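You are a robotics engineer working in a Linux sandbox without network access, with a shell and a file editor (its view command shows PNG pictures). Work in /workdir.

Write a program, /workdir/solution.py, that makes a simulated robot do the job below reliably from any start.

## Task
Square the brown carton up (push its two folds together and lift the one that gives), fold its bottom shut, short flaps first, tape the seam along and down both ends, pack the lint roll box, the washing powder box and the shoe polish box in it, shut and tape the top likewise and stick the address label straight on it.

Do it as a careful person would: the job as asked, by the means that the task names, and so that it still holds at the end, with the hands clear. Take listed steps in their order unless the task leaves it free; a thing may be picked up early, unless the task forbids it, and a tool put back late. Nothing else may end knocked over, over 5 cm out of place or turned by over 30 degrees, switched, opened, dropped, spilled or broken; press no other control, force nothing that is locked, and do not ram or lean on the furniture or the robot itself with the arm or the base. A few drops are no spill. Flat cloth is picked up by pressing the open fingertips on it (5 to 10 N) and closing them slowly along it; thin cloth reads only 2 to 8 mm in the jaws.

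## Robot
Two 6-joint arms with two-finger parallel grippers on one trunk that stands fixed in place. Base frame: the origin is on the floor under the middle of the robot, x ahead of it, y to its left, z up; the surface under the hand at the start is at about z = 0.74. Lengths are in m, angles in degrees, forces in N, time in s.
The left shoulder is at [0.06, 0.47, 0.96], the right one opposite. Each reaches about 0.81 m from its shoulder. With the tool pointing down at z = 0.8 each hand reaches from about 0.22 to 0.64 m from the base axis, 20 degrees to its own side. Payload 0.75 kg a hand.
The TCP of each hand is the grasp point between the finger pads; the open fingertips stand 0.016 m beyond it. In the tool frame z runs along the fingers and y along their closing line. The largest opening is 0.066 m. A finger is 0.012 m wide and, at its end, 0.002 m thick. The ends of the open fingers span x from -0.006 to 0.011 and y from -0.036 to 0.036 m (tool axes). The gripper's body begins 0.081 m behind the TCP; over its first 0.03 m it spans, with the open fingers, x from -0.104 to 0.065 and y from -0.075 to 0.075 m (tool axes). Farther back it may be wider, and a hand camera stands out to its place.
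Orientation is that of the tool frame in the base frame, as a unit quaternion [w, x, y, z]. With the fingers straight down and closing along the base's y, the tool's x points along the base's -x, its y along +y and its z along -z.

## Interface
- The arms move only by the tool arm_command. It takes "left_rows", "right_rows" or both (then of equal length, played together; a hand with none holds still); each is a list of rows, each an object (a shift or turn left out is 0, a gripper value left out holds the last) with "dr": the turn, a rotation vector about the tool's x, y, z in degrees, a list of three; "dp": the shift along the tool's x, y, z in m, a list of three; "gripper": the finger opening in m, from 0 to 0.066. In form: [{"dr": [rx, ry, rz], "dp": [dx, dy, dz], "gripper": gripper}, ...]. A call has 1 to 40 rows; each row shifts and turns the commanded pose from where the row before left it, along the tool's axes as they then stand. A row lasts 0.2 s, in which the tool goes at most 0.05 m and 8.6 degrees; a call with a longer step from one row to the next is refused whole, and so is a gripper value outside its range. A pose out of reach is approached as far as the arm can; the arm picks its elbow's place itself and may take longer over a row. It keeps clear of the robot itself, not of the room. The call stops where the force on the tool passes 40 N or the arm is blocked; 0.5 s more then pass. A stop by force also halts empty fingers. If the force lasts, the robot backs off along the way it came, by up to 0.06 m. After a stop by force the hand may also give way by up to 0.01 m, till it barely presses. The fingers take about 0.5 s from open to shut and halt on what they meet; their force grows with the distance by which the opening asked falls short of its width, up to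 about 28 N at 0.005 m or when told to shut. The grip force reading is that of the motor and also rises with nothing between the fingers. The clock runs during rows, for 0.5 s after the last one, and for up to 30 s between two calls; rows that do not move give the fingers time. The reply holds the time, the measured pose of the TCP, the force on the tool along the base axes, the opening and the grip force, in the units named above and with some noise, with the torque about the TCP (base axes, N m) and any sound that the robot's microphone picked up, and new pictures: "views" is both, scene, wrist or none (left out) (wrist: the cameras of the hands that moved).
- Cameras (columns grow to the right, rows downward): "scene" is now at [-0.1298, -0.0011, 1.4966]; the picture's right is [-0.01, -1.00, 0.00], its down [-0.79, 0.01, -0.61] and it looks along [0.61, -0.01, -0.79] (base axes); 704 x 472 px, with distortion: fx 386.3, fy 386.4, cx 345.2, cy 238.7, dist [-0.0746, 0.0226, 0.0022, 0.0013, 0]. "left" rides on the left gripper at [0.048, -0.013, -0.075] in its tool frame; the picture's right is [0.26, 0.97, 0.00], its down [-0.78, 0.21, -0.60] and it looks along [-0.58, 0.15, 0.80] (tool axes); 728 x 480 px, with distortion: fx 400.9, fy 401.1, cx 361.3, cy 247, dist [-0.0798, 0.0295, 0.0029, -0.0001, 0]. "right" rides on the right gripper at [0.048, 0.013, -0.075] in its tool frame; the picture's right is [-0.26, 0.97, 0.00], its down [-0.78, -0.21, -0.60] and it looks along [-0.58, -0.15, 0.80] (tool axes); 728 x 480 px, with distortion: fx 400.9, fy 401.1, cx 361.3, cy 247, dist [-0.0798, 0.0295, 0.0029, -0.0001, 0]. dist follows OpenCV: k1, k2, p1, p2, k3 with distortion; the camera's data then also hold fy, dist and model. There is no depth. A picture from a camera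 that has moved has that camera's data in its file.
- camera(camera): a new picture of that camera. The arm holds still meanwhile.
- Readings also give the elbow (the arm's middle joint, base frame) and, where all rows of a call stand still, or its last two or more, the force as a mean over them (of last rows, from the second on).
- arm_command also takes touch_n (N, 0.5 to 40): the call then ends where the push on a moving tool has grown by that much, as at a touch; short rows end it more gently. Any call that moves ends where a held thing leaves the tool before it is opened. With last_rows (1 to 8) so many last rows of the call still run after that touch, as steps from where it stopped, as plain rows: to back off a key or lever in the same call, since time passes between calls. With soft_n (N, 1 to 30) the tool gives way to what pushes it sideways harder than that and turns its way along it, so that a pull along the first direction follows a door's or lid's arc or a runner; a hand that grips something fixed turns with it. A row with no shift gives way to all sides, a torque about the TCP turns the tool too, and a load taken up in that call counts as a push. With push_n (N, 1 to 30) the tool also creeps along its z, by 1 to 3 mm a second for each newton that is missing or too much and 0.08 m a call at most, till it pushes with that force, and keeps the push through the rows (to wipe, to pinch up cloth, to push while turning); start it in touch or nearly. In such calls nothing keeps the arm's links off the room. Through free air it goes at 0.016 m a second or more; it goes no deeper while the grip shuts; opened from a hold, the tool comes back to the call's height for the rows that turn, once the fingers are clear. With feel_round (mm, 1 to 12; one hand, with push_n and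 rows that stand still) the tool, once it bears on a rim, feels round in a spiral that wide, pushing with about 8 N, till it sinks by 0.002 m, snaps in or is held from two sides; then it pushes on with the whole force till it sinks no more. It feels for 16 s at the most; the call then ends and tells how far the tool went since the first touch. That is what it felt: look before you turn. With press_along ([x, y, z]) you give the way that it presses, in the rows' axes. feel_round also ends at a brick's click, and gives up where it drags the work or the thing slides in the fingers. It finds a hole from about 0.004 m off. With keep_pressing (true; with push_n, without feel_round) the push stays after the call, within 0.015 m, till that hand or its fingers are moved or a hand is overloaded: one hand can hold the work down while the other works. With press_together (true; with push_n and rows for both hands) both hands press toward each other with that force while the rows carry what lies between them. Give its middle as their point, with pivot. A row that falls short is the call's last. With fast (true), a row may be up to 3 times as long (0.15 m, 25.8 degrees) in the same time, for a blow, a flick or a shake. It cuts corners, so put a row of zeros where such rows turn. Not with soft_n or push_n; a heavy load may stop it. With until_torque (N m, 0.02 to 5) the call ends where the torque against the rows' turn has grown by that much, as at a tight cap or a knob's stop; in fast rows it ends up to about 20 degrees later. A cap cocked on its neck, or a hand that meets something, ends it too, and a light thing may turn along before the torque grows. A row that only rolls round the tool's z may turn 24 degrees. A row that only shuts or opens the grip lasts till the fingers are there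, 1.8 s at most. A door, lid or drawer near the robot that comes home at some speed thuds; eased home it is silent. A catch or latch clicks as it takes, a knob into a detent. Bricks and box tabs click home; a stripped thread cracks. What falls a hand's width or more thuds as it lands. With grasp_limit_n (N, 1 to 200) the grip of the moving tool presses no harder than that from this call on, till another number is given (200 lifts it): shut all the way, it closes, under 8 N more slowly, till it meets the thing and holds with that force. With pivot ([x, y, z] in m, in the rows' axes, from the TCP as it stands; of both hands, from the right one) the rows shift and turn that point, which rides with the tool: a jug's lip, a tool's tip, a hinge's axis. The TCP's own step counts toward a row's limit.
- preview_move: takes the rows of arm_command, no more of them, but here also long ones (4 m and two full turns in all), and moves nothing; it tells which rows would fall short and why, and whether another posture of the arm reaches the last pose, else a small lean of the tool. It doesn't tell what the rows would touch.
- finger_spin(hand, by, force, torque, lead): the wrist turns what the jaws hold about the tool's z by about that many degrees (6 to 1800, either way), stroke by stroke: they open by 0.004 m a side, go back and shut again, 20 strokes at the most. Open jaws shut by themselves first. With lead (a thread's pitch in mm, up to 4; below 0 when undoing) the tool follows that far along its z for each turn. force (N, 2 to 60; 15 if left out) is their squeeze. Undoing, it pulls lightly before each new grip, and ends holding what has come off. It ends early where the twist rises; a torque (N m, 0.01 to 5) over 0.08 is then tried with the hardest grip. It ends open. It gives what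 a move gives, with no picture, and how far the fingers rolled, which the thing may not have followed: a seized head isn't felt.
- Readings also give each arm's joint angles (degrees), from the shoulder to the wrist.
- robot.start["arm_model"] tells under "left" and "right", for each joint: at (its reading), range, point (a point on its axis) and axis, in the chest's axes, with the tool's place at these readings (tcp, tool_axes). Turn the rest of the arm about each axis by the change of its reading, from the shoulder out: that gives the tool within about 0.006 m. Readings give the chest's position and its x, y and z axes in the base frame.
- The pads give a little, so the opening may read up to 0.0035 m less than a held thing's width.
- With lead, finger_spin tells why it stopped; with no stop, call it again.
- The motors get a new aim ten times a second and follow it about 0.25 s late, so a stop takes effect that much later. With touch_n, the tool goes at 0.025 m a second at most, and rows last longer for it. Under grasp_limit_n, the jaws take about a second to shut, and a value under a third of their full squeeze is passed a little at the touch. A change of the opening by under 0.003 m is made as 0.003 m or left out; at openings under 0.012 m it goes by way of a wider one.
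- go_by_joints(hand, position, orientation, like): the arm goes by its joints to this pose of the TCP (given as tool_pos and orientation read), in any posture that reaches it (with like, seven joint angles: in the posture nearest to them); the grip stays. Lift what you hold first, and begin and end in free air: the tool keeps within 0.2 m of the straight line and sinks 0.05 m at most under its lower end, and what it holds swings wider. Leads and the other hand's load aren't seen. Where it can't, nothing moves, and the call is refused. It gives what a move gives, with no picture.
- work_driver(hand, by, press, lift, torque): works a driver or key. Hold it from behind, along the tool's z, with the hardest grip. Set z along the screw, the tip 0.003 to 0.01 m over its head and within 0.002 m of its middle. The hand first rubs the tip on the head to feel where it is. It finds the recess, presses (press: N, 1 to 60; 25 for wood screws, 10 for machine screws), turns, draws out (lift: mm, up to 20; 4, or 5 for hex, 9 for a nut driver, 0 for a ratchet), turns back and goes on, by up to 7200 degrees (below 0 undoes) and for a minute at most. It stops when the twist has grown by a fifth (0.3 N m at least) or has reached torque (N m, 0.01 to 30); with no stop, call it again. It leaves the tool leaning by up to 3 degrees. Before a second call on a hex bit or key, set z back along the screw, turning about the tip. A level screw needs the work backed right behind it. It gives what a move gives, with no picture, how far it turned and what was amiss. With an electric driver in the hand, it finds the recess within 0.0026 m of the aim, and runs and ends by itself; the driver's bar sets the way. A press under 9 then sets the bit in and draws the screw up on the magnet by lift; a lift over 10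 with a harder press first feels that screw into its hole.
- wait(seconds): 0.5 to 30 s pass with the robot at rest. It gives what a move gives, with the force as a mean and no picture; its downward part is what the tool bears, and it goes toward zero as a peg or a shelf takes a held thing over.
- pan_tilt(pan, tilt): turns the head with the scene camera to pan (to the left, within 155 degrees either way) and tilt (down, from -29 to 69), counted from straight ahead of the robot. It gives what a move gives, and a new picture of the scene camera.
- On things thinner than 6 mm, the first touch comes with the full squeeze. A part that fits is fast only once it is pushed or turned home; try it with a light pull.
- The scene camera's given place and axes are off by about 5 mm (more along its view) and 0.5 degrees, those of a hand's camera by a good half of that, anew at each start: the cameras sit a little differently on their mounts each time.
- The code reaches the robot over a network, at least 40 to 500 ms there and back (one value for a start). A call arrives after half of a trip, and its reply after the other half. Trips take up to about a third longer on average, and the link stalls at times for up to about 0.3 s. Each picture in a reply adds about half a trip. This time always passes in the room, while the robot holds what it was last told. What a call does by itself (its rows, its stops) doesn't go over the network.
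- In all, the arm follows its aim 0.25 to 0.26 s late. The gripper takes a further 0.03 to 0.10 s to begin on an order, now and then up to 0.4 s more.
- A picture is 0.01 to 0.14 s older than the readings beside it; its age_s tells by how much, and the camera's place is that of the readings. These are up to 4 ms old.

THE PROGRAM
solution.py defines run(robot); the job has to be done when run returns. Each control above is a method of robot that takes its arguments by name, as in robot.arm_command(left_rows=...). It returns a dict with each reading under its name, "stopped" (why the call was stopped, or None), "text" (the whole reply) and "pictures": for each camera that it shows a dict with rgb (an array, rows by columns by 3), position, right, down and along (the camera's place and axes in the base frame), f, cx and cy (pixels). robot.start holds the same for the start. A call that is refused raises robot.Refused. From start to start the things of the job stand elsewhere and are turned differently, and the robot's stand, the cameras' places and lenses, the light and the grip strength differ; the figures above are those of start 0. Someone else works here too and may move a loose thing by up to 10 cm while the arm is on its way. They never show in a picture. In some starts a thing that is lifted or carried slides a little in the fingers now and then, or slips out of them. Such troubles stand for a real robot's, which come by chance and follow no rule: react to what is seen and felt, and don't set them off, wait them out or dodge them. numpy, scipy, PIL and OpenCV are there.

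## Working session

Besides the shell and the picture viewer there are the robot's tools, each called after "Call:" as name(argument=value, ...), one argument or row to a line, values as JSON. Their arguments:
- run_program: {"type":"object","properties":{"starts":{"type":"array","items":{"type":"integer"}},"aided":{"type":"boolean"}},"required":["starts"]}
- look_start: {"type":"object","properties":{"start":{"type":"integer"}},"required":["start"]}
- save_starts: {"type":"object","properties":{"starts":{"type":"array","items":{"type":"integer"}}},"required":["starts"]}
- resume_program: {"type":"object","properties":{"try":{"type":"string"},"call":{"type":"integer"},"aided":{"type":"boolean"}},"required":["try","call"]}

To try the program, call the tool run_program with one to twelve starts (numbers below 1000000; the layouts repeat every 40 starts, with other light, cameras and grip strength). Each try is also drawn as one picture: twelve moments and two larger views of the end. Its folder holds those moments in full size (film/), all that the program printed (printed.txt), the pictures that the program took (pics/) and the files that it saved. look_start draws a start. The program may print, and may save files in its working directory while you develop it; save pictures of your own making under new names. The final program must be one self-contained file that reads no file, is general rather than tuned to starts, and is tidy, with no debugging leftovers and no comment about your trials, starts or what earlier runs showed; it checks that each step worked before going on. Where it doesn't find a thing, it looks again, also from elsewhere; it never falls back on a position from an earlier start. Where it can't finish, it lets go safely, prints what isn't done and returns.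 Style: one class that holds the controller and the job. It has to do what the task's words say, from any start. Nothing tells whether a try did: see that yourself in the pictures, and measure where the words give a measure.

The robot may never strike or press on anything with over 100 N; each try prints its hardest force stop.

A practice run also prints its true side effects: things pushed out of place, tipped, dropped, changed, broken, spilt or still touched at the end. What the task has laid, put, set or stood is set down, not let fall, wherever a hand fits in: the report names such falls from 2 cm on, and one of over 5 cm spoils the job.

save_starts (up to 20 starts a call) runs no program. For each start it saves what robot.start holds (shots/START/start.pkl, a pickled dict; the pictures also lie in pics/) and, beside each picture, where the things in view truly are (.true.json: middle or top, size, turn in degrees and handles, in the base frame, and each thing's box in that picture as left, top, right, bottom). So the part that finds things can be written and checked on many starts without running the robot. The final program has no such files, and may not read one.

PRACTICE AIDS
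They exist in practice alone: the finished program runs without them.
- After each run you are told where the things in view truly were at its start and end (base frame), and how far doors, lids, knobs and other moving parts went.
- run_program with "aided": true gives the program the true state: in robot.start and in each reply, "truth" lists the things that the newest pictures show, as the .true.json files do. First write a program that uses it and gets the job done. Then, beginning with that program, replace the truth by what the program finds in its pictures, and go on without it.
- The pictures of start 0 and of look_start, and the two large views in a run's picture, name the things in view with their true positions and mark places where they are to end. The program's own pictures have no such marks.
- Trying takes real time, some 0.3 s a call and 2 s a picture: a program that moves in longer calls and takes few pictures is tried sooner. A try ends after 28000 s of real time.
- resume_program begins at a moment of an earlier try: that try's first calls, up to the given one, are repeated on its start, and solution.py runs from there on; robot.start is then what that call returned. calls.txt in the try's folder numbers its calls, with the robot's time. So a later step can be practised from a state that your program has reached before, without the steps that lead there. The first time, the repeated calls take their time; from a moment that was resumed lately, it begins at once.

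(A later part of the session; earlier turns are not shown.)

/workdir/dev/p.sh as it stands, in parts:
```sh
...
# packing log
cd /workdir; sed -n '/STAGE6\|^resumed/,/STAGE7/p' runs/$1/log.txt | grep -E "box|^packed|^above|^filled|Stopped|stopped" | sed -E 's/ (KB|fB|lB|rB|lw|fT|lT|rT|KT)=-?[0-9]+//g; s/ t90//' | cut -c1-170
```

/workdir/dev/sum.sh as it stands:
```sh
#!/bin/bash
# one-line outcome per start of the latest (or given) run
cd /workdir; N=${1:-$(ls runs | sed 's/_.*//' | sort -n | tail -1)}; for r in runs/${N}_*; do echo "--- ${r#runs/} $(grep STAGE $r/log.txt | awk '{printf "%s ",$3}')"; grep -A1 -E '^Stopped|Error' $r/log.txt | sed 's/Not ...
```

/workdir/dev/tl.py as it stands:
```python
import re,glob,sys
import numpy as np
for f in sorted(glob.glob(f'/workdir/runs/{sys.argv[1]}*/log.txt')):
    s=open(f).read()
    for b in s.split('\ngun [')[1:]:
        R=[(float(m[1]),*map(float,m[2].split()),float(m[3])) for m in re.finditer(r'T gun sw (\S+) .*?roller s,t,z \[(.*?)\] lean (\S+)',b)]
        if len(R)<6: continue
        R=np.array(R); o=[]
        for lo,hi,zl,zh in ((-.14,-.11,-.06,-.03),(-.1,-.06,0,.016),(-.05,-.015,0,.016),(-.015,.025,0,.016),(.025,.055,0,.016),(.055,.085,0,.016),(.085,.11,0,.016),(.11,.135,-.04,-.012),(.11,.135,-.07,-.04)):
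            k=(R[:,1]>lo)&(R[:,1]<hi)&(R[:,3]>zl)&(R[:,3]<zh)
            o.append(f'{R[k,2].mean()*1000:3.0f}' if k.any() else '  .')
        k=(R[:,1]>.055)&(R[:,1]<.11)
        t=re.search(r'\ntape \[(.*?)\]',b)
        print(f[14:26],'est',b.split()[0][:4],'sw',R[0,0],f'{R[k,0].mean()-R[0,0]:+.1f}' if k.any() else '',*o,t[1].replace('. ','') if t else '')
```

```bash
cd /workdir; dev/sum.sh; python dev/tl.py 184; for r in runs/184_*; do grep -h "^steer" $r/log.txt | awk '{printf "%d/%.1f%s ",$4*1000,$5,($6=="True"?"":"H")} END {print ""}'; done
```

```text
--- 184_start103 110 222 236 325 401 482 736 823 903 956 
tape [1. 1. 1. 1.]
tape [1. 1. 1. 1.]
--- 184_start108 86 174 188 280 359 452 668 765 842 898 
tape [1. 1. 1. 1.]
tape [1. 1. 1. 1.]
--- 184_start111 86 143 157 247 322 420 610 696 775 828 
tape [1. 1. 1. 1.]
tape [1. 1. 1. 1.]
--- 184_start73 110 188 203 295 475 551 789 875 955 1008 
tape [0.85 0.85 1.   1.  ]
tape [1. 1. 1. 1.]
tape [1. 1. 1. 1.]
--- 184_start99 86 149 162 254 336 410 635 731 808 863 
tape [1. 1. 1. 1.]
tape [1. 1. 1. 1.]
184_start103 est 32.2 sw 31.8 +2.8   .   8   7   1   2   2   .   .   . 1111.
184_start103 est 32.6 sw 31.8 +3.1   .   5   0   0   6   7   .   .   . 1111.
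184_start108 est 33.4 sw 32.2 +2.7   .  -3   1   3   4   5   .   .   . 1111.
184_start108 est 30.4 sw 29.1 +3.1   .  -1   4   1   3   6   .   .   . 1111.
184_start111 est 33.8 sw 33.1 +2.7   .   3   3   3   5   6   .   .   . 1111.
184_start111 est 32.7 sw 31.5 +3.2   .   4   1  -1   6   6   .   .   . 1111.
184_start73/ est 35.0 sw 32.7    .  -2   3   2   5   .   .   .   . 0.85 0.85 1  1 
184_start73/ est 33.5 sw 32.3 +3.2   .   0   1   1   7   2   .   .   . 1111.
184_start73/ est 34.8 sw 33.2 +2.7   .  -3   1   7   4   3   .   .   . 1111.
184_start99/ est 36.8 sw 35.7    .  -5  -2   1   4   .   .   .   . 1111.
184_start99/ est 34.7 sw 35.4 +1.7   .  13   6   2  -1   2   .   .   . 1111.
9/0.5 7/0.5 -2/0.5 2/0.5 -2/0.6 7/0.5 1/0.6 -2/0.5 4/0.5 1/0.6 
-2/0.5 0/0.5 4/0.5 3/0.5 0/0.6 -1/0.5 3/0.5 -1/0.5 1/0.5 1/0.5 
4/0.5 2/0.5 1/0.5 2/0.5 2/0.5 4/0.4 1/0.4 0/0.5 4/0.5 1/0.5 
-2/0.6H 4/0.6 3/0.5 3/0.5H 1/0.5 1/0.4 2/0.5 0/0.4 7/0.5 -3/0.5 -3/0.5H 1/0.6 5/0.6 4/0.6 0/0.7 
-6/0.4H 0/0.4 0/0.4 3/0.4 -1/0.5 11/0.4 3/0.5 -2/0.5 -2/0.5 -1/0.6 
```

```bash
cd /workdir; F='s/ (KB|fB|lB|rB|lw|fT|lT|rT|KT)=-?[0-9]+//g; s/ t90//; s/ C \[.*\] / /; s/grip \[[^]]*\]//; s/(lead \S{6})\S* (\S{6})\S*/\1 \2/'; sed -n '/STAGE4/,/^tape/p' runs/184_start73/log.txt | sed -E "$F" | cut -c1-150; echo; sed -n '/STAGE8/,/half/p' runs/184_start99/log.txt | sed -E "$F" | cut -c1-150; grep -B4 -A4 "force on" runs/184_start99/log.txt | cut -c1-200;  sed -n '/STAGE9/,$p' runs/184_start99/log.txt | sed -E "$F" | cut -c1-150
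```

```text
== mark 295 STAGE4 t=562
least swing 34
refine gun [ 0.416 -0.301  4.692] [ 0.002 -0.002  0.2  ] 0.47626140926665866
pinch 0.0218
GUN DROPPED []
== mark 309 DROPPED t=582
fallen ((array([ 0.418, -0.306,  1.768]), 0), np.float64(0.43548118063949603)) ((array([ 0.418, -0.307,  1.681]), 0), np.float64(0.4317921196966057)) 
#315 T carton:[0.335, -0.144, 0.866] y-38 gun:[0.417, -0.308, 0.769] y2 t0
refine gun [ 0.42  -0.309  1.416] [ 0.003 -0.002 -0.351] 0.4527372829041278
pinch 0.0219
== mark 326 raised t=613
stayed [  0.381  -0.083 142.674  -1.791  90.     90.     90.     90.   ] 0.3125553233212913
#329 T carton:[0.335, -0.144, 0.866] y-38
gun [35.092  4.894  1.519 -0.008 -0.001] 0.38930934356018077
#332 T gun sw 32.7 play -0.3  roller s,t,z [-0.162 -0.018  0.046] lean 14 -38.0 90 w0.0218 N29 F5.4,-8.6 e [-1  1 -2]
== mark 332 ready t=624
#337 r [ 0.558 -0.2    1.051] e[ 4 -6 -1] F[ 4 -1 -3] w0.022 q[ 16  28  58  35  76 -33] heard: rip
lead 0.0074 0.0018
lead 0.0039 0.0012
#340 r [ 0.547 -0.199  1.089] e[ 3 -5  4] F[ 4 -1 -4] w0.023 q[ 17  26  54  33  81 -28] heard: rip
lead 0.0092 -0.001
lead 0.0121 0.0043
#342 r [ 0.545 -0.196  1.116] e[ 6 -7 -2] F[-7 -4 -8] w0.022 q[ 18  27  47  32  85 -24] heard: rip
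lead 0.0138 0.0050
lead 0.0143 0.0003
lead 0.0214 -0.001
lead 0.0009 0.0038
lead 0.0009 0.0038
#346 r [ 0.529 -0.188  1.116] e[ 0 -1  3] F[-5 -1 -1] w0.022 q[ 21  21  55  27  79 -25] heard: rip
steer -0.088 -0.008 -0.002 0.55 False
#347 T gun sw 32.8 play 3.1  roller s,t,z [-0.09  -0.002  0.013] lean 17 -38.0 90 w0.0221 N29 F3.5,-1.7 e [ 1 -1  3]
lead 0.0017 -0.002
#348 r [ 0.48  -0.154  1.12 ] e[-1  2  4] F[6 2 7] w0.022 q[ 29  13  66  22  72 -21] heard: rip
steer -0.035 0.004 0.004 0.56 True
#349 T gun sw 33.3 play 3.3  roller s,t,z [-0.041  0.003  0.013] lean 14 -38.0 90 w0.0223 N29 F-3.6,6.9 e [-1  2  4]
== mark 349 half t=652
stayed [  0.379  -0.082 142.648  -1.848  90.     90.     90.     90.   ] 0.29871502529277083
#356 T carton:[0.333, -0.143, 0.866] y-38
lead -0.002 -0.004
#357 r [ 0.424 -0.106  1.133] e[-1  2  2] F[3 3 6] w0.022 q[44  8 70  3 67 -8] heard: rip, rip
steer 0 -0.003 0.003 0.52 True
#358 T gun sw 33.9 play 3.2  roller s,t,z [-0.008  0.002  0.012] lean 2 -38.0 90 w0.0223 N29 F-0.4,6.2 e [-1  2  2]
lead -0.004 -0.002
#359 r [ 0.344 -0.043  1.134] e[-1  0  7] F[ 0 -5 -2] w0.022 q[ 66   9  71 -25  69  11] heard: rip, rip
steer 0.04 -0.013 0.003 0.51 False
#360 T gun sw 34.7 play 0.8  roller s,t,z [0.025 0.003 0.012] lean -18 -38.0 90 w0.0218 N29 F-2.7,-2.4 e [-1  0  7]
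lead -0.002 -0.006
#361 r [ 0.286 -0.001  1.122] e[ 0 -1  7] F[-1 -6 -3] w0.022 q[ 80  16  67 -42  77  21] heard: rip
steer 0.065 -0.024 0.001 0.52 True
#362 T gun sw 34.8 play -0.4  roller s,t,z [0.05  0.005 0.012] lean -32 -38.0 90 w0.0218 N29 F-3.3,-3.1 e [ 0 -1  7]
== mark 362 edge t=675
lead 0.0007 -0.007
#363 r [0.204 0.051 1.088] e[0 1 5] F[ 0 -3 -2] w0.022 q[ 95  30  60 -61  88  27] heard: rip
lead 0.0004 -0.006
lead -0.000 -0.006
lead 0.0005 -0.006
lead 0.0072 -0.011
#369 r [0.144 0.084 1.025] e[ 7 -2  6] F[-8 15 -5] w0.024 q[103  46  55 -77  95  27] heard: snap, rip
#370 r [0.144 0.084 1.   ] e[ 7 -1 -2] F[-6  5 -2] w0.024 q[103  47  58 -77  94  32] heard: rip
#371 r [0.184 0.079 1.05 ] e[-1 -1  8] F[ 0  3 -6] w0.023 q[ 95  35  53 -51  86  31] heard: rip
#372 r [ 0.541 -0.237  1.154] e[-1  1  3] F[-6 -2 -8] w0.022 q[ 17   9  70  26  63 -37] heard: snap
fallen ((array([ 0.419, -0.298,  4.447]), 0), np.float64(0.43941439605437627)) ((array([ 0.419, -0.298,  4.25 ]), 0), np.float64(0.438078531185014)) (
#385 T carton:[0.338, -0.146, 0.866] y-37 gun:[0.312, -0.039, 1.079] y-36 t91
carton [  0.383  -0.085 143.407  -1.423  90.     90.     90.     90.   ] 0.28705213663609036
#389 T carton:[0.338, -0.146, 0.866] y-37
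tape [0.85 0.85 1.   1.  ]

== mark 731 STAGE8 t=1401
least swing 28
refine gun [ 0.397 -0.406 -3.08 ] [-0.001 -0.001  0.22 ] 0.489015467179771
pinch 0.0226
== mark 747 raised t=1430
stayed [  0.395  -0.149 134.985   0.061  90.     90.     90.     90.   ] 0.4351785056048701
#750 T carton:[0.445, -0.093, 0.792] y-45
gun [34.707 -4.507  0.286 -0.017 -0.005] 0.4060838232031586
#753 T gun sw 35.4 play -0.1  roller s,t,z [-0.161  0.018  0.035] lean 15 -45.0 90 w0.0217 N29 F5.4,-6.6 e [ 0 -2  0]
== mark 753 ready t=1440
#756 r [ 0.564 -0.3    0.985] e[-2  6  0] F[-1 -3 -6] w0.024 q[  3  26  76  45  72 -46] heard: rip
lead -0.008 -0.001
#757 r [ 0.565 -0.294  1.028] e[ 2 -6  0] F[ 4 -2 -4] w0.023 q[  4  25  69  43  77 -37] heard: rip
lead 0.0119 0.0041
lead 0.0222 0.0010
lead 0.0215 0.0022
lead 0.0216 0.0017
lead 0.0207 0.0022
lead -0.003 -0.012
lead -0.003 -0.012
#763 r [ 0.536 -0.268  1.033] e[-1  0  5] F[1 0 4] w0.022 q[  9  18  77  38  71 -38] heard: rip
steer -0.088 0.016 0.011 0.44 True
#764 T gun sw 36.7 play 0.1  roller s,t,z [-0.078  0.013  0.011] lean 23 -45.0 90 w0.0217 N29 F-2.1,4.5 e [-1  0  6]
lead -0.002 -0.006
#765 r [ 0.498 -0.219  1.036] e[-3  0  4] F[7 0 4] w0.022 q[ 17  12  85  35  63 -32] heard: rip, rip
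steer -0.035 0.017 0.003 0.46 True
#766 T gun sw 36.8 play 1.2  roller s,t,z [-0.021  0.006  0.012] lean 21 -45.0 90 w0.0217 N29 F-4.5,3.9 e [-3  0  4]
== mark 766 half t=1463
tape [1. 1. 1. 1.]
== mark 808 STAGE9 t=1558
refine label [0.434 0.241 5.631] [ 0.006 -0.002 -1.17 ] 0.549390998360132
pinch 0.0047
#818 l [0.388 0.251 0.876] e[  5 -13  60] F[-1  2  1] w0.000 q[ 62  19 135 -96  62  55] stopped in row 21 (left hand): the force on the tool passed its limit at 40 N (the readings are from after the s
stayed [  0.394  -0.148 134.566   0.499  90.     90.     90.     90.   ] 0.402507664018433
#821 T KB=90 KT=90 carton:[0.444, -0.092, 0.792] y-46 t90 fB=90 fT=90 lB=90 lT=90 lw=89 rB=90 rT=98
== mark 823 over t=1583
label slip [-0.001  0.002 -9.389 16.02 ] 0.6895654153389236
== mark 808 STAGE9 t=1558
refine label [0.434 0.241 5.631] [ 0.006 -0.002 -1.17 ] 0.549390998360132
pinch 0.0047
#818 l [0.388 0.251 0.876] e[  5 -13  60] F[-1  2  1] w0.000 q[ 62  19 135 -96  62  55] stopped in row 21 (left hand): the force on the tool passed it
stayed [  0.394  -0.148 134.566   0.499  90.     90.     90.     90.   ] 0.402507664018433
#821 T carton:[0.444, -0.092, 0.792] y-46
== mark 823 over t=1583
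label slip [-0.001  0.002 -9.389 16.02 ] 0.6895654153389236
#824 T carton:[0.444, -0.092, 0.792] y-46 label:[0.41, -0.135, 0.895] y-144 t28
carton [  0.395  -0.148 133.647   0.238  90.     90.     90.     90.   ] 0.3648063422630418
#839 T carton:[0.444, -0.092, 0.792] y-46
label [  0.415  -0.126 316.224] [ 0.413 -0.13   0.846] 313.64659730378105
#840 T carton:[0.444, -0.092, 0.792] y-46 label:[0.409, -0.124, 0.846] y-133 t0
carton [  0.395  -0.148 133.647   0.238  90.     90.     90.     90.   ] 0.36274878584729753
#852 T carton:[0.444, -0.092, 0.792] y-46
label [  0.415  -0.126 316.55 ] [ 0.413 -0.13   0.846] 313.64659730378105
#853 T carton:[0.444, -0.092, 0.792] y-46 label:[0.409, -0.124, 0.846] y-133 t0
carton [  0.395  -0.148 133.647   0.238  90.     90.     90.     90.   ] 0.36429612447521004
#862 T carton:[0.444, -0.092, 0.792] y-46
label [  0.415  -0.125 316.782] [ 0.413 -0.13   0.846] 313.64659730378105
#863 T carton:[0.444, -0.092, 0.792] y-46 label:[0.409, -0.124, 0.845] y-133 t0
== mark 863 STAGE10 t=1686
```

```bash
cd /workdir && wc -l src/*.py && cat src/k_label.py
```

```text
   364 src/a_head.py
   194 src/b_see.py
   136 src/c_things.py
   307 src/d_ctrl.py
   118 src/e_look.py
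   178 src/f_boxes.py
   214 src/g_square.py
   201 src/h_flaps.py
   291 src/i_tape.py
   238 src/j_pack.py
    97 src/k_label.py
    56 src/l_job.py
  2394 total

    # The label

    def at_label(self, middle, yaw, hold, lift=0.0, back=0.0, pitch=None):
        """The waypoint that pinches the free end of a label; hold is the hand's skew, pitch and spin."""
        way = heading(yaw + hold[0])
        return at(middle - 0.04 * heading(yaw) + lift * Z - back * way, sloping(way, pitch or hold[1]) @ turn(Z, hold[2]))

    def peeling(self, hold):
        place = self.things["label"]
        return [self.at_label(vec(*place[:2], TABLE + LABEL_HEIGHT), place[2], hold, *stage)
                for stage in ((0.05, 0.03), (0.006, 0.03), (0, 0), (0.05, -0.005), (0.12, 0))]

    def label_place(self):
        """Where the label belongs: along the seam, toward its left."""
        middle, _, right = self.rim()
        return middle - 0.026 * right, self.carton[2] + 180

    def laying(self, hold, slip=NONE):
        """Waypoints that set the label's drooping end on the carton and unroll the rest from there."""
        middle, yaw = self.label_place()
        middle = middle - turn(Z, yaw) @ vec(0.04 + slip[0], slip[1], 0) + 0.04 * heading(yaw - slip[2])
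        return [self.at_label(middle, yaw - slip[2], hold, *stage) for stage in (
            (0.11, -0.013, 12), (0.07, -0.013, 12), (0.043, -0.013, 12), (0.03, -0.007, 18), (0.018, -0.002, 24), (0.008, 0, 26))]

    def take_label(self):
        """Peels the label off its feeder by the free end, and tells how the hand holds it."""
        for _ in range(3):
            self.locate("label")
            holds = [(skew, pitch, spin) for skew in (0, -20, 20, -40, 40) for pitch in (18, 28, 38) for spin in (90, -90)]
            hold = next((hold for hold in holds if self.workable("left", self.peeling(hold), 0.008, ignore=["label"], opening=0.035)
                         and self.workable("left", self.laying(hold), ignore=["carton"])), None)
            if hold is None:
                raise Failed("the label is out of reach")
            self.approach("left", self.peeling(hold), 0.035)
            if self.refine("label", "left", "scene"):
                path = self.peeling(hold)
                self.go("left", path[1])
                self.settle("left")
                self.pinch("left", path[2:3])
                self.go("left", *path[3:], step=0.006)
                self.held["left"] = rod(0.05 * Z, 0.085 * Z, 0.05, 2)
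                return hold
        raise Failed("the label doesn't stay in its place")

    def label_slip(self, hold):
        """How far the held label lies along and across from where it was pinched, and how it is turned."""
        tip, yaw = self.point("left"), azimuth(self.pose("left")[1][:, 2]) - hold[0]
        self.held["left"] = np.zeros((0, 4))
        views, slip = [self.look()], (0, 0, 0, 16)
        for spread in ((0.008, 0.012, 12, 3), (0.004, 0.004, 4, 3)):
            slip, quality = fit(views, hanging_label(tip, yaw), slip, spread, "white")
        log("label slip", slip, quality); self.say("address label")
        if quality < 0.15:
            raise Failed("the label is not in the fingers")
        return slip[:3]

    def dabbing(self, middle, yaw, stations):
        """Waypoints that press the right fingertips on the label at stations along it; wiping would drag the carton."""
        spots = [at(middle + s * heading(yaw), sloping(heading(yaw + 170), 60), vec(0.011, 0, 0.016), -6 * Z) for s in stations]
        return [shifted(spots[0], 0.05 * Z)] + [waypoint for spot in spots for waypoint in (
            shifted(spot, 0.01 * Z), shifted(spot, NONE), spot, spot, shifted(spot, 0.012 * Z))]

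    def label_on_carton(self):
        """The middle and heading of the label on the carton."""
        middle, yaw = self.label_place()
        view, model = self.look(), lambda p: label_model(p, middle[2] - TABLE)
        place = best_fit([fit([view], model, (*middle[:2], yaw + twist), (0.02, 0.02, 10), "white") for twist in (0, -12, 12)], 0.3)
        log("label", place, middle, yaw); self.say("address label")
        if place is None:
            raise Failed("the label is not on the carton")
        return vec(*place[:2], middle[2]), place[2]

    def stick_label(self):
        hold = self.take_label()
        self.go("left", self.get_ready(lambda: {"left": self.laying(hold)}, None)["left"][1])
        self.settle("left"); self.mark("over")
        path = self.laying(hold, self.label_slip(hold))
        self.go("left", path[1])
        self.settle("left")
        self.go("left", *path[2:], step=0.005, hold=1)
        path = self.dabbing(*self.label_place(), [0.025])
        self.approach("right", path, 0.035)
        self.go("right", *path[1:-1], step=0.008)
        self.set_grip("left", 0.012)
        self.shift("left", -0.06 * self.aim["left"][1][:, 2] * (1, 1, 0.3), step=0.005)
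        self.go("right", path[-1], path[0])
        self.find_carton()
        for opening in (0.056, 0.018):
            path = self.dabbing(*self.label_on_carton(), np.linspace(0.052, -0.052, 10))
            self.approach("right", path, opening)
            self.settle("right")
            self.go("right", *path[1:], path[0], step=0.01)
            self.find_carton()
        middle, yaw = self.label_on_carton()
        if abs(wrap(yaw - self.carton[2], 180)) > 5 or np.any(np.abs((middle - self.rim()[0]) @ turn(Z, yaw))[:2] + LABEL / 2 > (LONG, SHORT)):
            raise Failed("the label sits askew")
```

```bash
cd /workdir && ls runs | tail -8 && ls runs/184_start99 | head -30 && grep -n "STAGE9" -A60 runs/184_start99/log.txt | cut -c1-220 | head -120
```

```text
182_start77
182_start78
183_start71
184_start103
184_start108
184_start111
184_start73
184_start99
calls.txt
film
film.png
kept.pkl
lags.pkl
log.txt
marks.pkl
pics
printed.txt
solution.py
282:== mark 808 STAGE9 t=1558
283-refine label [0.434 0.241 5.631] [ 0.006 -0.002 -1.17 ] 0.549390998360132
284-pinch 0.0047
285-#818 l [0.388 0.251 0.876] e[  5 -13  60] F[-1  2  1] w0.000 q[ 62  19 135 -96  62  55] stopped in row 21 (left hand): the force on the tool passed its limit at 40 N (the readings are from after the stop); the comman
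286-stayed [  0.394  -0.148 134.566   0.499  90.     90.     90.     90.   ] 0.402507664018433
287-#821 T KB=90 KT=90 carton:[0.444, -0.092, 0.792] y-46 t90 fB=90 fT=90 lB=90 lT=90 lw=89 rB=90 rT=98
288-== mark 823 over t=1583
289-label slip [-0.001  0.002 -9.389 16.02 ] 0.6895654153389236
290-#824 T KB=90 KT=90 carton:[0.444, -0.092, 0.792] y-46 t90 fB=90 fT=90 lB=90 lT=90 label:[0.41, -0.135, 0.895] y-144 t28 lw=89 rB=90 rT=98
291-carton [  0.395  -0.148 133.647   0.238  90.     90.     90.     90.   ] 0.3648063422630418
292-#839 T KB=90 KT=90 carton:[0.444, -0.092, 0.792] y-46 t90 fB=90 fT=90 lB=90 lT=90 lw=89 rB=90 rT=98
293-label [  0.415  -0.126 316.224] [ 0.413 -0.13   0.846] 313.64659730378105
294-#840 T KB=90 KT=90 carton:[0.444, -0.092, 0.792] y-46 t90 fB=90 fT=90 lB=90 lT=90 label:[0.409, -0.124, 0.846] y-133 t0 lw=89 rB=90 rT=98
295-carton [  0.395  -0.148 133.647   0.238  90.     90.     90.     90.   ] 0.36274878584729753
296-#852 T KB=90 KT=90 carton:[0.444, -0.092, 0.792] y-46 t90 fB=90 fT=90 lB=90 lT=90 lw=89 rB=90 rT=98
297-label [  0.415  -0.126 316.55 ] [ 0.413 -0.13   0.846] 313.64659730378105
298-#853 T KB=90 KT=90 carton:[0.444, -0.092, 0.792] y-46 t90 fB=90 fT=90 lB=90 lT=90 label:[0.409, -0.124, 0.846] y-133 t0 lw=89 rB=90 rT=98
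299-carton [  0.395  -0.148 133.647   0.238  90.     90.     90.     90.   ] 0.36429612447521004
300-#862 T KB=90 KT=90 carton:[0.444, -0.092, 0.792] y-46 t90 fB=90 fT=90 lB=90 lT=90 lw=89 rB=90 rT=98
301-label [  0.415  -0.125 316.782] [ 0.413 -0.13   0.846] 313.64659730378105
302-#863 T KB=90 KT=90 carton:[0.444, -0.092, 0.792] y-46 t90 fB=90 fT=90 lB=90 lT=90 label:[0.409, -0.124, 0.845] y-133 t0 lw=89 rB=90 rT=98
303-== mark 863 STAGE10 t=1686
```

```bash
cd /workdir && sed -n 808,826p runs/184_start99/calls.txt | cut -c1-400; grep -n "#818" runs/184_start99/log.txt; ls runs/184_start99/pics | tail -30; cat src/d_ctrl.py
```

```text
808 1558.5 s camera
809 1558.8 s camera
810 1560.8 s arm_command
811 1566.1 s arm_command
812 1567.0 s go_by_joints
813 1567.2 s camera
814 1567.5 s camera
815 1569.0 s arm_command
816 1570.2 s arm_command
817 1571.8 s arm_command
818 1576.6 s arm_command
819 1579.5 s arm_command
820 1580.4 s go_by_joints
821 1580.5 s camera
822 1581.8 s arm_command
823 1582.9 s arm_command
824 1583.1 s camera
825 1584.3 s arm_command
826 1585.4 s arm_command
285:#818 l [0.388 0.251 0.876] e[  5 -13  60] F[-1  2  1] w0.000 q[ 62  19 135 -96  62  55] stopped in row 21 (left hand): the force on the tool passed its limit at 40 N (the readings are from after the stop); the commanded pose is now the me
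840_scene.json
840_scene.png
841_scene.json
841_scene.png
842_scene.json
842_scene.png
846_right.json
846_right.png
847_scene.json
847_scene.png
851_left.json
851_left.png
852_scene.json
852_scene.png
859_scene.json
859_scene.png
862_scene.json
862_scene.png
877_scene.json
877_scene.png
878_scene.json
878_scene.png
890_scene.json
890_scene.png
891_scene.json
891_scene.png
900_scene.json
900_scene.png
901_scene.json
901_scene.png


class Packer:
    """The controller of the two arms, and the job."""

    def __init__(self, robot):
        self.robot, self.reading, self.heard = robot, robot.start, []
        self.error = {camera: np.zeros(12) for camera in HANDS + ("scene",)}
        self.opening = {hand: OPEN for hand in HANDS}
        self.held = {hand: np.zeros((0, 4)) for hand in HANDS}
        self.payload = {hand: (0.0, NONE) for hand in HANDS}
        self.felt = {hand: 0.0 for hand in HANDS}
        self.aim, self.aim_joints, self.sent, self.trim, self.drag = {}, {}, {}, {}, {}
        self.obstacles = {"platform": block((-0.117, 0, 0.79), 0, (0.6, 1.3, 0.086)),
                          "leaflets": block((0.96, 0, 0.85), 0, (0.4, 2, 0.3)),
                          "other work": block((0.6, 0.7, 0.78), 0, (0.56, 0.6, 0.1)),
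                          "head": block((-0.25, 0, 1.3), 0, (0.3, 0.16, 0.9))}
        self.wood, self.things, self.way_back, self.filled = {}, {}, {}, LONG - 0.003
        self.carton = self.height = self.lower = self.gun = self.gun_home = self.least_swing = None
        for hand in HANDS:
            self.adopt(hand)

    # Readings

    def call(self, control, **arguments):
        reply = getattr(self.robot, control)(**arguments)
        if "left_tool_pos" in reply:
            self.reading = reply
        self.heard += [line for line in reply["text"].split("\n") if line.startswith("heard")]
        if self.gun is not None and self.width("right") < 0.012:
            self.gun = None
            for hand in HANDS:
                self.adopt(hand)
            raise GunDropped("the tape gun has slipped from the hand")
        return reply

    def read_pose(self, hand):
        w, x, y, z = self.reading[hand + "_orientation"]
        return np.array(self.reading[hand + "_tool_pos"]), Rotation.from_quat([x, y, z, w]).as_matrix()

    def joints(self, hand):
        """The true joint angles; the finer reading of the tool's pose sharpens them."""
        q = np.delete(self.reading[hand + "_joint angles"], 2)
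        (place, axes), model = self.read_pose(hand), forward(hand, q)
        q = q + self.joint_change(hand, q, place - model[0], to_vector(axes @ model[1].T))
        return q + self.error[hand][:6]

    def joint_change(self, hand, q, shift, twist):
        scale = vec(1, 1, 1, 0.2, 0.2, 0.2)
        slopes = jacobian(hand, q) * scale[:, None]
        return np.linalg.solve(slopes.T @ slopes + 4e-4 * np.eye(6), slopes.T @ (np.r_[np.degrees(shift), twist] * scale))

    def pose(self, hand):
        return at(*forward(hand, self.joints(hand))[:2], NONE)

    def point(self, hand, tool_point=TIP):
        place, axes, _ = self.pose(hand)
        return place + axes @ tool_point

    def width(self, hand):
        return self.reading[hand + "_width"]

    def adopt(self, hand):
        """Takes the hand's present pose as its aim, as the robot does after a stop."""
        self.aim_joints[hand], self.aim[hand], self.sent[hand] = self.joints(hand), self.pose(hand), self.read_pose(hand)
        self.trim[hand], self.drag[hand] = np.zeros(6), np.zeros(6)

    def shoot(self, camera, head=None):
        """A picture with its camera's pose as read; head is the pan and tilt for the scene camera."""
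        if head is None or np.abs(np.subtract(self.reading["head pan, tilt"], head)).max() < 1:
            picture = self.call("camera", camera=camera)["pictures"][camera]
        else:
            picture = self.call("pan_tilt", pan=float(head[0]), tilt=float(head[1]))["pictures"][camera]
        shot = {key: picture[key] for key in ("f", "fy", "cx", "cy", "dist")}
        shot.update(camera=camera, rgb=np.ascontiguousarray(picture["rgb"], np.uint8), place=np.array(picture["position"]),
                    axes=frame(np.array(picture["along"]), x=np.array(picture["right"])), screens=[PLATFORM],
                    arms=[self.spheres(hand, self.joints(hand)) for hand in HANDS])
        if camera in HANDS:
            shot["q"] = self.joints(camera) - self.error[camera][:6]
        return shot

    # Room for the arms

    def spheres(self, hand, q, opening=None):
        """The hand, what it holds, the forearm and the upper arm (last twelve rows)."""
        tcp, axes, elbow, wrist = forward(hand, q)
        tool = np.r_[hand_spheres(self.opening[hand] if opening is None else opening), self.held[hand]]
        return np.r_[placed(tool, (tcp, axes)), rod(wrist, elbow, 0.042, 7), rod(elbow, shoulder(hand), 0.045, 5)]

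    def room(self, hand, path, opening=None, ignore=(), extra=(), fingers=True, partner=True):
        """The least distance from anything at each posture of a path."""
        boxes = [box for name, box in self.obstacles.items() if not name.startswith(tuple(ignore))] + list(extra)
        others = rod(shoulder(hand), shoulder(hand) - 0.12 * Z, 0.08, 3)
        if partner:
            others = np.r_[others, self.spheres(OTHER[hand], self.aim_joints[OTHER[hand]])]
        gaps = []
        for q in path:
            body = self.spheres(hand, q, opening)[0 if fingers else 10:]
            gap = min(gap_between(body[:-8], others), gap_between(body[:-13], body[-4:]),
                      (body[:, 2] - body[:, 3]).min() - TABLE, *(gap_to(body[:-2], box) for box in boxes))
            gaps.append(min(gap, gap_between(body, others[3:])) if partner else gap)
        return np.array(gaps)

    def trace(self, hand, waypoints, start=None):
        """Joint paths along waypoints within the joints' ranges: from a start, or with reach to spare for each bend of the wrist."""
        dense = [waypoints[0]]
        for a, b in zip(waypoints, waypoints[1:]):
            count = steps(a, b, 0.03, 12)
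            dense += [between(a, b, (i + 1) / count) for i in range(count)]
        paths = []
        for q in inverse(hand, dense[0]) if start is None else [start]:
            path = []
            for waypoint in dense:
                last, q = q, nearest(hand, waypoint, q, 0.008 if start is None else 0)
                if q is None or margin(q - self.error[hand][:6]) < 2 or np.abs(q - last).max() > 50:
                    break
                path.append(q)
            else:
                paths.append(np.array(path))
        return paths

    def ease(self, hand, path):
        """How well a joint path keeps from the joints' ends, a straight wrist and a stretched elbow; 1 at best."""
        return min(1, min(map(margin, path)) / 15, np.abs(path[:, 4]).min() / 25, (path[:, 2].min() - 20) / 25)

    def workable(self, hand, waypoints, least=0.004, **options):
        return any(self.ease(hand, path) > 0.15 and self.room(hand, path, partner=False, **options).min() > least
                   for path in self.trace(hand, waypoints))

    def easiest(self, hand, choices, enough=0.6):
        """The first list of waypoints that the arm follows with enough ease, or else the one with the most."""
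        return max(choices, key=lambda waypoints: min(enough, max((self.ease(hand, path) for path in self.trace(hand, waypoints)), default=-9)))

    def route(self, hand, goal):
        """Postures that lead through free air to the goal."""
        start, random = self.aim_joints[hand], np.random.default_rng(0)
        ends = self.room(hand, [start, goal]) - 0.004

        def free(a, b):
            path = np.linspace(a, b, int(np.abs(b - a).max() / 4) + 2)
            need = np.minimum(ends[0] + 0.001 * np.abs(path - start).max(1), ends[1] + 0.001 * np.abs(path - goal).max(1))
            return all(self.room(hand, [path[i]])[0] >= min(need[i], 0.03) for i in random.permutation(len(path)))

        if free(start, goal):
            return [goal]
        trees = [[start]], [[goal]]
        for attempt in range(3000):
            near, far = trees[attempt % 2], trees[1 - attempt % 2]
            branch = near[random.integers(len(near)) if attempt > 150 else 0]
            via = branch[-1] + random.random() * (far[0][0] - branch[-1]) * (attempt % 3 > 0)
            via = via + random.normal(size=6) * vec(15, 15, 15, 25, 20, 25) * min(2, 0.4 + attempt / 100)
            if margin(via) < 8 or via[2] < 20 or not free(branch[-1], via):
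                continue
            near.append(branch + [via])
            for other in sorted(far, key=lambda b: np.abs(b[-1] - via).sum())[:2] + far[:1]:
                if free(via, other[-1]):
                    way = near[-1] + other[::-1]
                    return (way[::-1] if attempt % 2 else way)[1:]
        raise Failed(f"the {hand} arm finds no free way")

    # Motion

    def command(self, hand, q, load):
        """The pose to ask for, so that the soft joints come to q and the tool exerts the load."""
        self.drag[hand] = np.clip(self.drag[hand] + (q - self.aim_joints[hand]) / 0.5, -1, 1)
        self.aim_joints[hand] = q
        weight, centre = self.payload[hand]
        load = load + np.r_[weight * Z, np.cross(forward(hand, q)[1] @ centre, weight * Z)]
        ask = (q - self.error[hand][:6] + SAG * own_weight(hand, q) + FRICTION * self.drag[hand] + self.trim[hand]
               + jacobian(hand, q).T @ load / STIFFNESS)
        return forward(hand, np.clip(ask, LIMITS[:, 0] + 0.3, LIMITS[:, 1] - 0.3))[:2]

    def play(self, poses, grip, **options):
        """Sends the hands through lists of commanded poses; false if the robot stopped short."""
        rows = {hand: [] for hand in poses}
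        for goals in zip(*poses.values()):
            legs = {hand: (at(*self.sent[hand], NONE), at(*goal, NONE)) for hand, goal in zip(poses, goals)}
            count = max(steps(a, b, 0.048, 8.3) for a, b in legs.values())
            for (hand, (a, b)), i in itertools.product(legs.items(), range(count)):
                (place, axes), self.sent[hand] = self.sent[hand], between(a, b, (i + 1) / count)[:2]
                rows[hand].append({"dp": (axes.T @ (self.sent[hand][0] - place)).tolist(),
                                   "dr": to_vector(axes.T @ self.sent[hand][1]).tolist(),
                                   **({"gripper": float(grip[hand])} if hand in grip else {})})
        self.opening.update(grip)
        for first in range(0, len(rows[next(iter(rows))]), 40):
            reply = self.call("arm_command", **{hand + "_rows": rows[hand][first:first + 40] for hand in rows}, **options)
            if reply["stopped"] or "out of reach" in reply["text"]:
                for hand in rows:
                    self.adopt(hand)
                return False
        return True

    def move(self, paths, step=0.02, angle=6, grip=None, hold=0, **options):
        """Moves the hands together along equally long lists of waypoints, by so much a row."""
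        aims = {hand: [(self.aim[hand], self.aim_joints[hand])] for hand in paths}
        for goals in zip(*paths.values()):
            legs = {hand: (aims[hand][-1][0], goal) for hand, goal in zip(paths, goals)}
            count = max(max(steps(a, b, step, angle), int(np.linalg.norm(b[2][:3] - a[2][:3]) / 3)) for a, b in legs.values())
            for (hand, (a, b)), i in itertools.product(legs.items(), range(count)):
                waypoint = between(a, b, (i + 1) / count)
                q = nearest(hand, waypoint, aims[hand][-1][1], -0.008)
                if q is None or margin(q - self.error[hand][:6]) < -3:
                    raise Failed(f"the {hand} arm can't follow its path")
                aims[hand].append((waypoint, q))
        poses = {}
        for hand, path in aims.items():
            poses[hand] = [self.command(hand, q, waypoint[2]) for waypoint, q in path[1:]]
            poses[hand] += poses[hand][-1:] * hold
            self.aim[hand] = path[-1][0]
        return self.play(poses, grip or {}, **options)

    def go(self, hand, *waypoints, grip=None, **options):
        return self.move({hand: waypoints}, grip=None if grip is None else {hand: grip}, **options)

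    def shift(self, hand, by, **options):
        return self.go(hand, shifted(self.aim[hand], by), **options)

    def set_grip(self, hand, opening, force=200):
        return self.go(hand, self.aim[hand], grip=opening, hold=3 if force == 200 else 6, grasp_limit_n=force)

    def settle(self, *hands, within=0.002, but=(), rounds=4):
        """Trims the command till the fingertips are at their aim, except along the given directions."""
        for _ in range(rounds):
            astray = {}
            for hand in hands:
                place, axes, _ = self.pose(hand)
                miss, twist = self.aim[hand][0] - place, to_vector(self.aim[hand][1] @ axes.T)
                for direction in but:
                    miss, twist = miss - direction * (direction @ miss), NONE
                if np.linalg.norm(miss) > within or np.linalg.norm(twist) > 600 * within:
                    change = self.joint_change(hand, self.aim_joints[hand], miss, twist)
                    turning_back = change * np.sign(self.drag[hand]) < -0.1
                    self.drag[hand] = np.where(turning_back, 0.35 * np.sign(change), self.drag[hand])
                    self.trim[hand] = np.clip(self.trim[hand] + 0.8 * change, -4, 4)
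                    astray[hand] = [self.aim[hand]]
            if not astray or not self.move(astray, hold=1):
                return

    def jump(self, hand, q):
        """Goes to a posture nearby by the joints, which also ties the rows' commanded pose down anew."""
        self.trim[hand] = np.zeros(6)
        place, axes = self.sent[hand] = self.command(hand, q, np.zeros(6))
        self.aim[hand] = at(*forward(hand, q)[:2], NONE)
        x, y, z, w = Rotation.from_matrix(axes).as_quat().tolist()
        try:
            stopped = self.call("go_by_joints", hand=hand, position=place.tolist(), orientation=[w, x, y, z],
                                like=np.insert(q - self.error[hand][:6], 2, 0).tolist())["stopped"]
        except self.robot.Refused:
            stopped = True
        if stopped:
            self.adopt(hand)
        return not stopped

    def swing(self, hand, goal):
        """Turns the joints evenly to a posture. Rows leave the bend of a straight wrist open, so it passes that by the joints."""
        def rest_of_way():
            return np.linspace(self.aim_joints[hand], goal, int(np.abs(goal - self.aim_joints[hand]).max() / 6) + 2)

        if np.abs(rest_of_way()[:, 4]).min() < 15 and all(self.jump(hand, q) for q in rest_of_way()[:0:-10][::-1]):
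            return True
        return (self.play({hand: [self.command(hand, q, np.zeros(6)) for q in rest_of_way()[1:]]}, {})
                and np.abs(self.joints(hand) - goal).max() < 40)

    def travel(self, hand, goal, grip=None):
        """Takes the arm through free air to a posture."""
        if grip is not None and grip != self.opening[hand]:
            self.set_grip(hand, grip)
        for _ in range(4):
            if all(self.swing(hand, via) for via in self.route(hand, goal)):
                self.jump(hand, goal)
                if np.abs(self.joints(hand) - goal).max() < 15:
                    return
            log("astray", self.joints(hand), goal)
            self.adopt(hand)
        raise Failed(f"the {hand} arm is held up on its way")

    def approach(self, hand, waypoints, grip=None):
        """Travels to the first waypoint, in the posture in which the arm can best follow them all."""
        paths = self.trace(hand, waypoints)
        if not paths:
            raise Failed(f"the {hand} arm can't reach its work")
        best = max(paths, key=lambda path: self.ease(hand, path) - np.abs(path[0] - self.aim_joints[hand]).sum() / 1500)
        self.travel(hand, best[0], grip)

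    def rest(self, *hands):
        for hand in hands:
            if np.abs(self.aim_joints[hand] - REST).max() > 1:
                self.travel(hand, REST)

    def calibrate(self):
        """Finds the offsets of the joints and camera mounts from pictures taken in many postures."""
        self.obstacles["unseen"] = block((0.5, 0, 0.78), 0, (0.7, 1.4, 0.1))
        self.rest(*HANDS)
        shots = [self.shoot("scene", head) for head in ((15, 50), (-15, 50), (0, 55))]
        for hand in HANDS:
            for q in SURVEY:
                self.travel(hand, q)
                shots.append(self.shoot(hand))
            self.rest(hand)
        self.error, counts = adjust_bundle(shots)
        if counts[:2].min() < 100 or counts[2] < 20:
            raise Failed("the cameras could not be calibrated")
        for hand in HANDS:
            self.aim_joints[hand] = self.aim_joints[hand] + self.error[hand][:6]
            self.aim[hand] = at(*forward(hand, self.aim_joints[hand])[:2], NONE)
        for camera, error in self.error.items():
            self.wood[camera] = wood_colour([corrected(shot, error) for shot in shots if shot["camera"] == camera])
```

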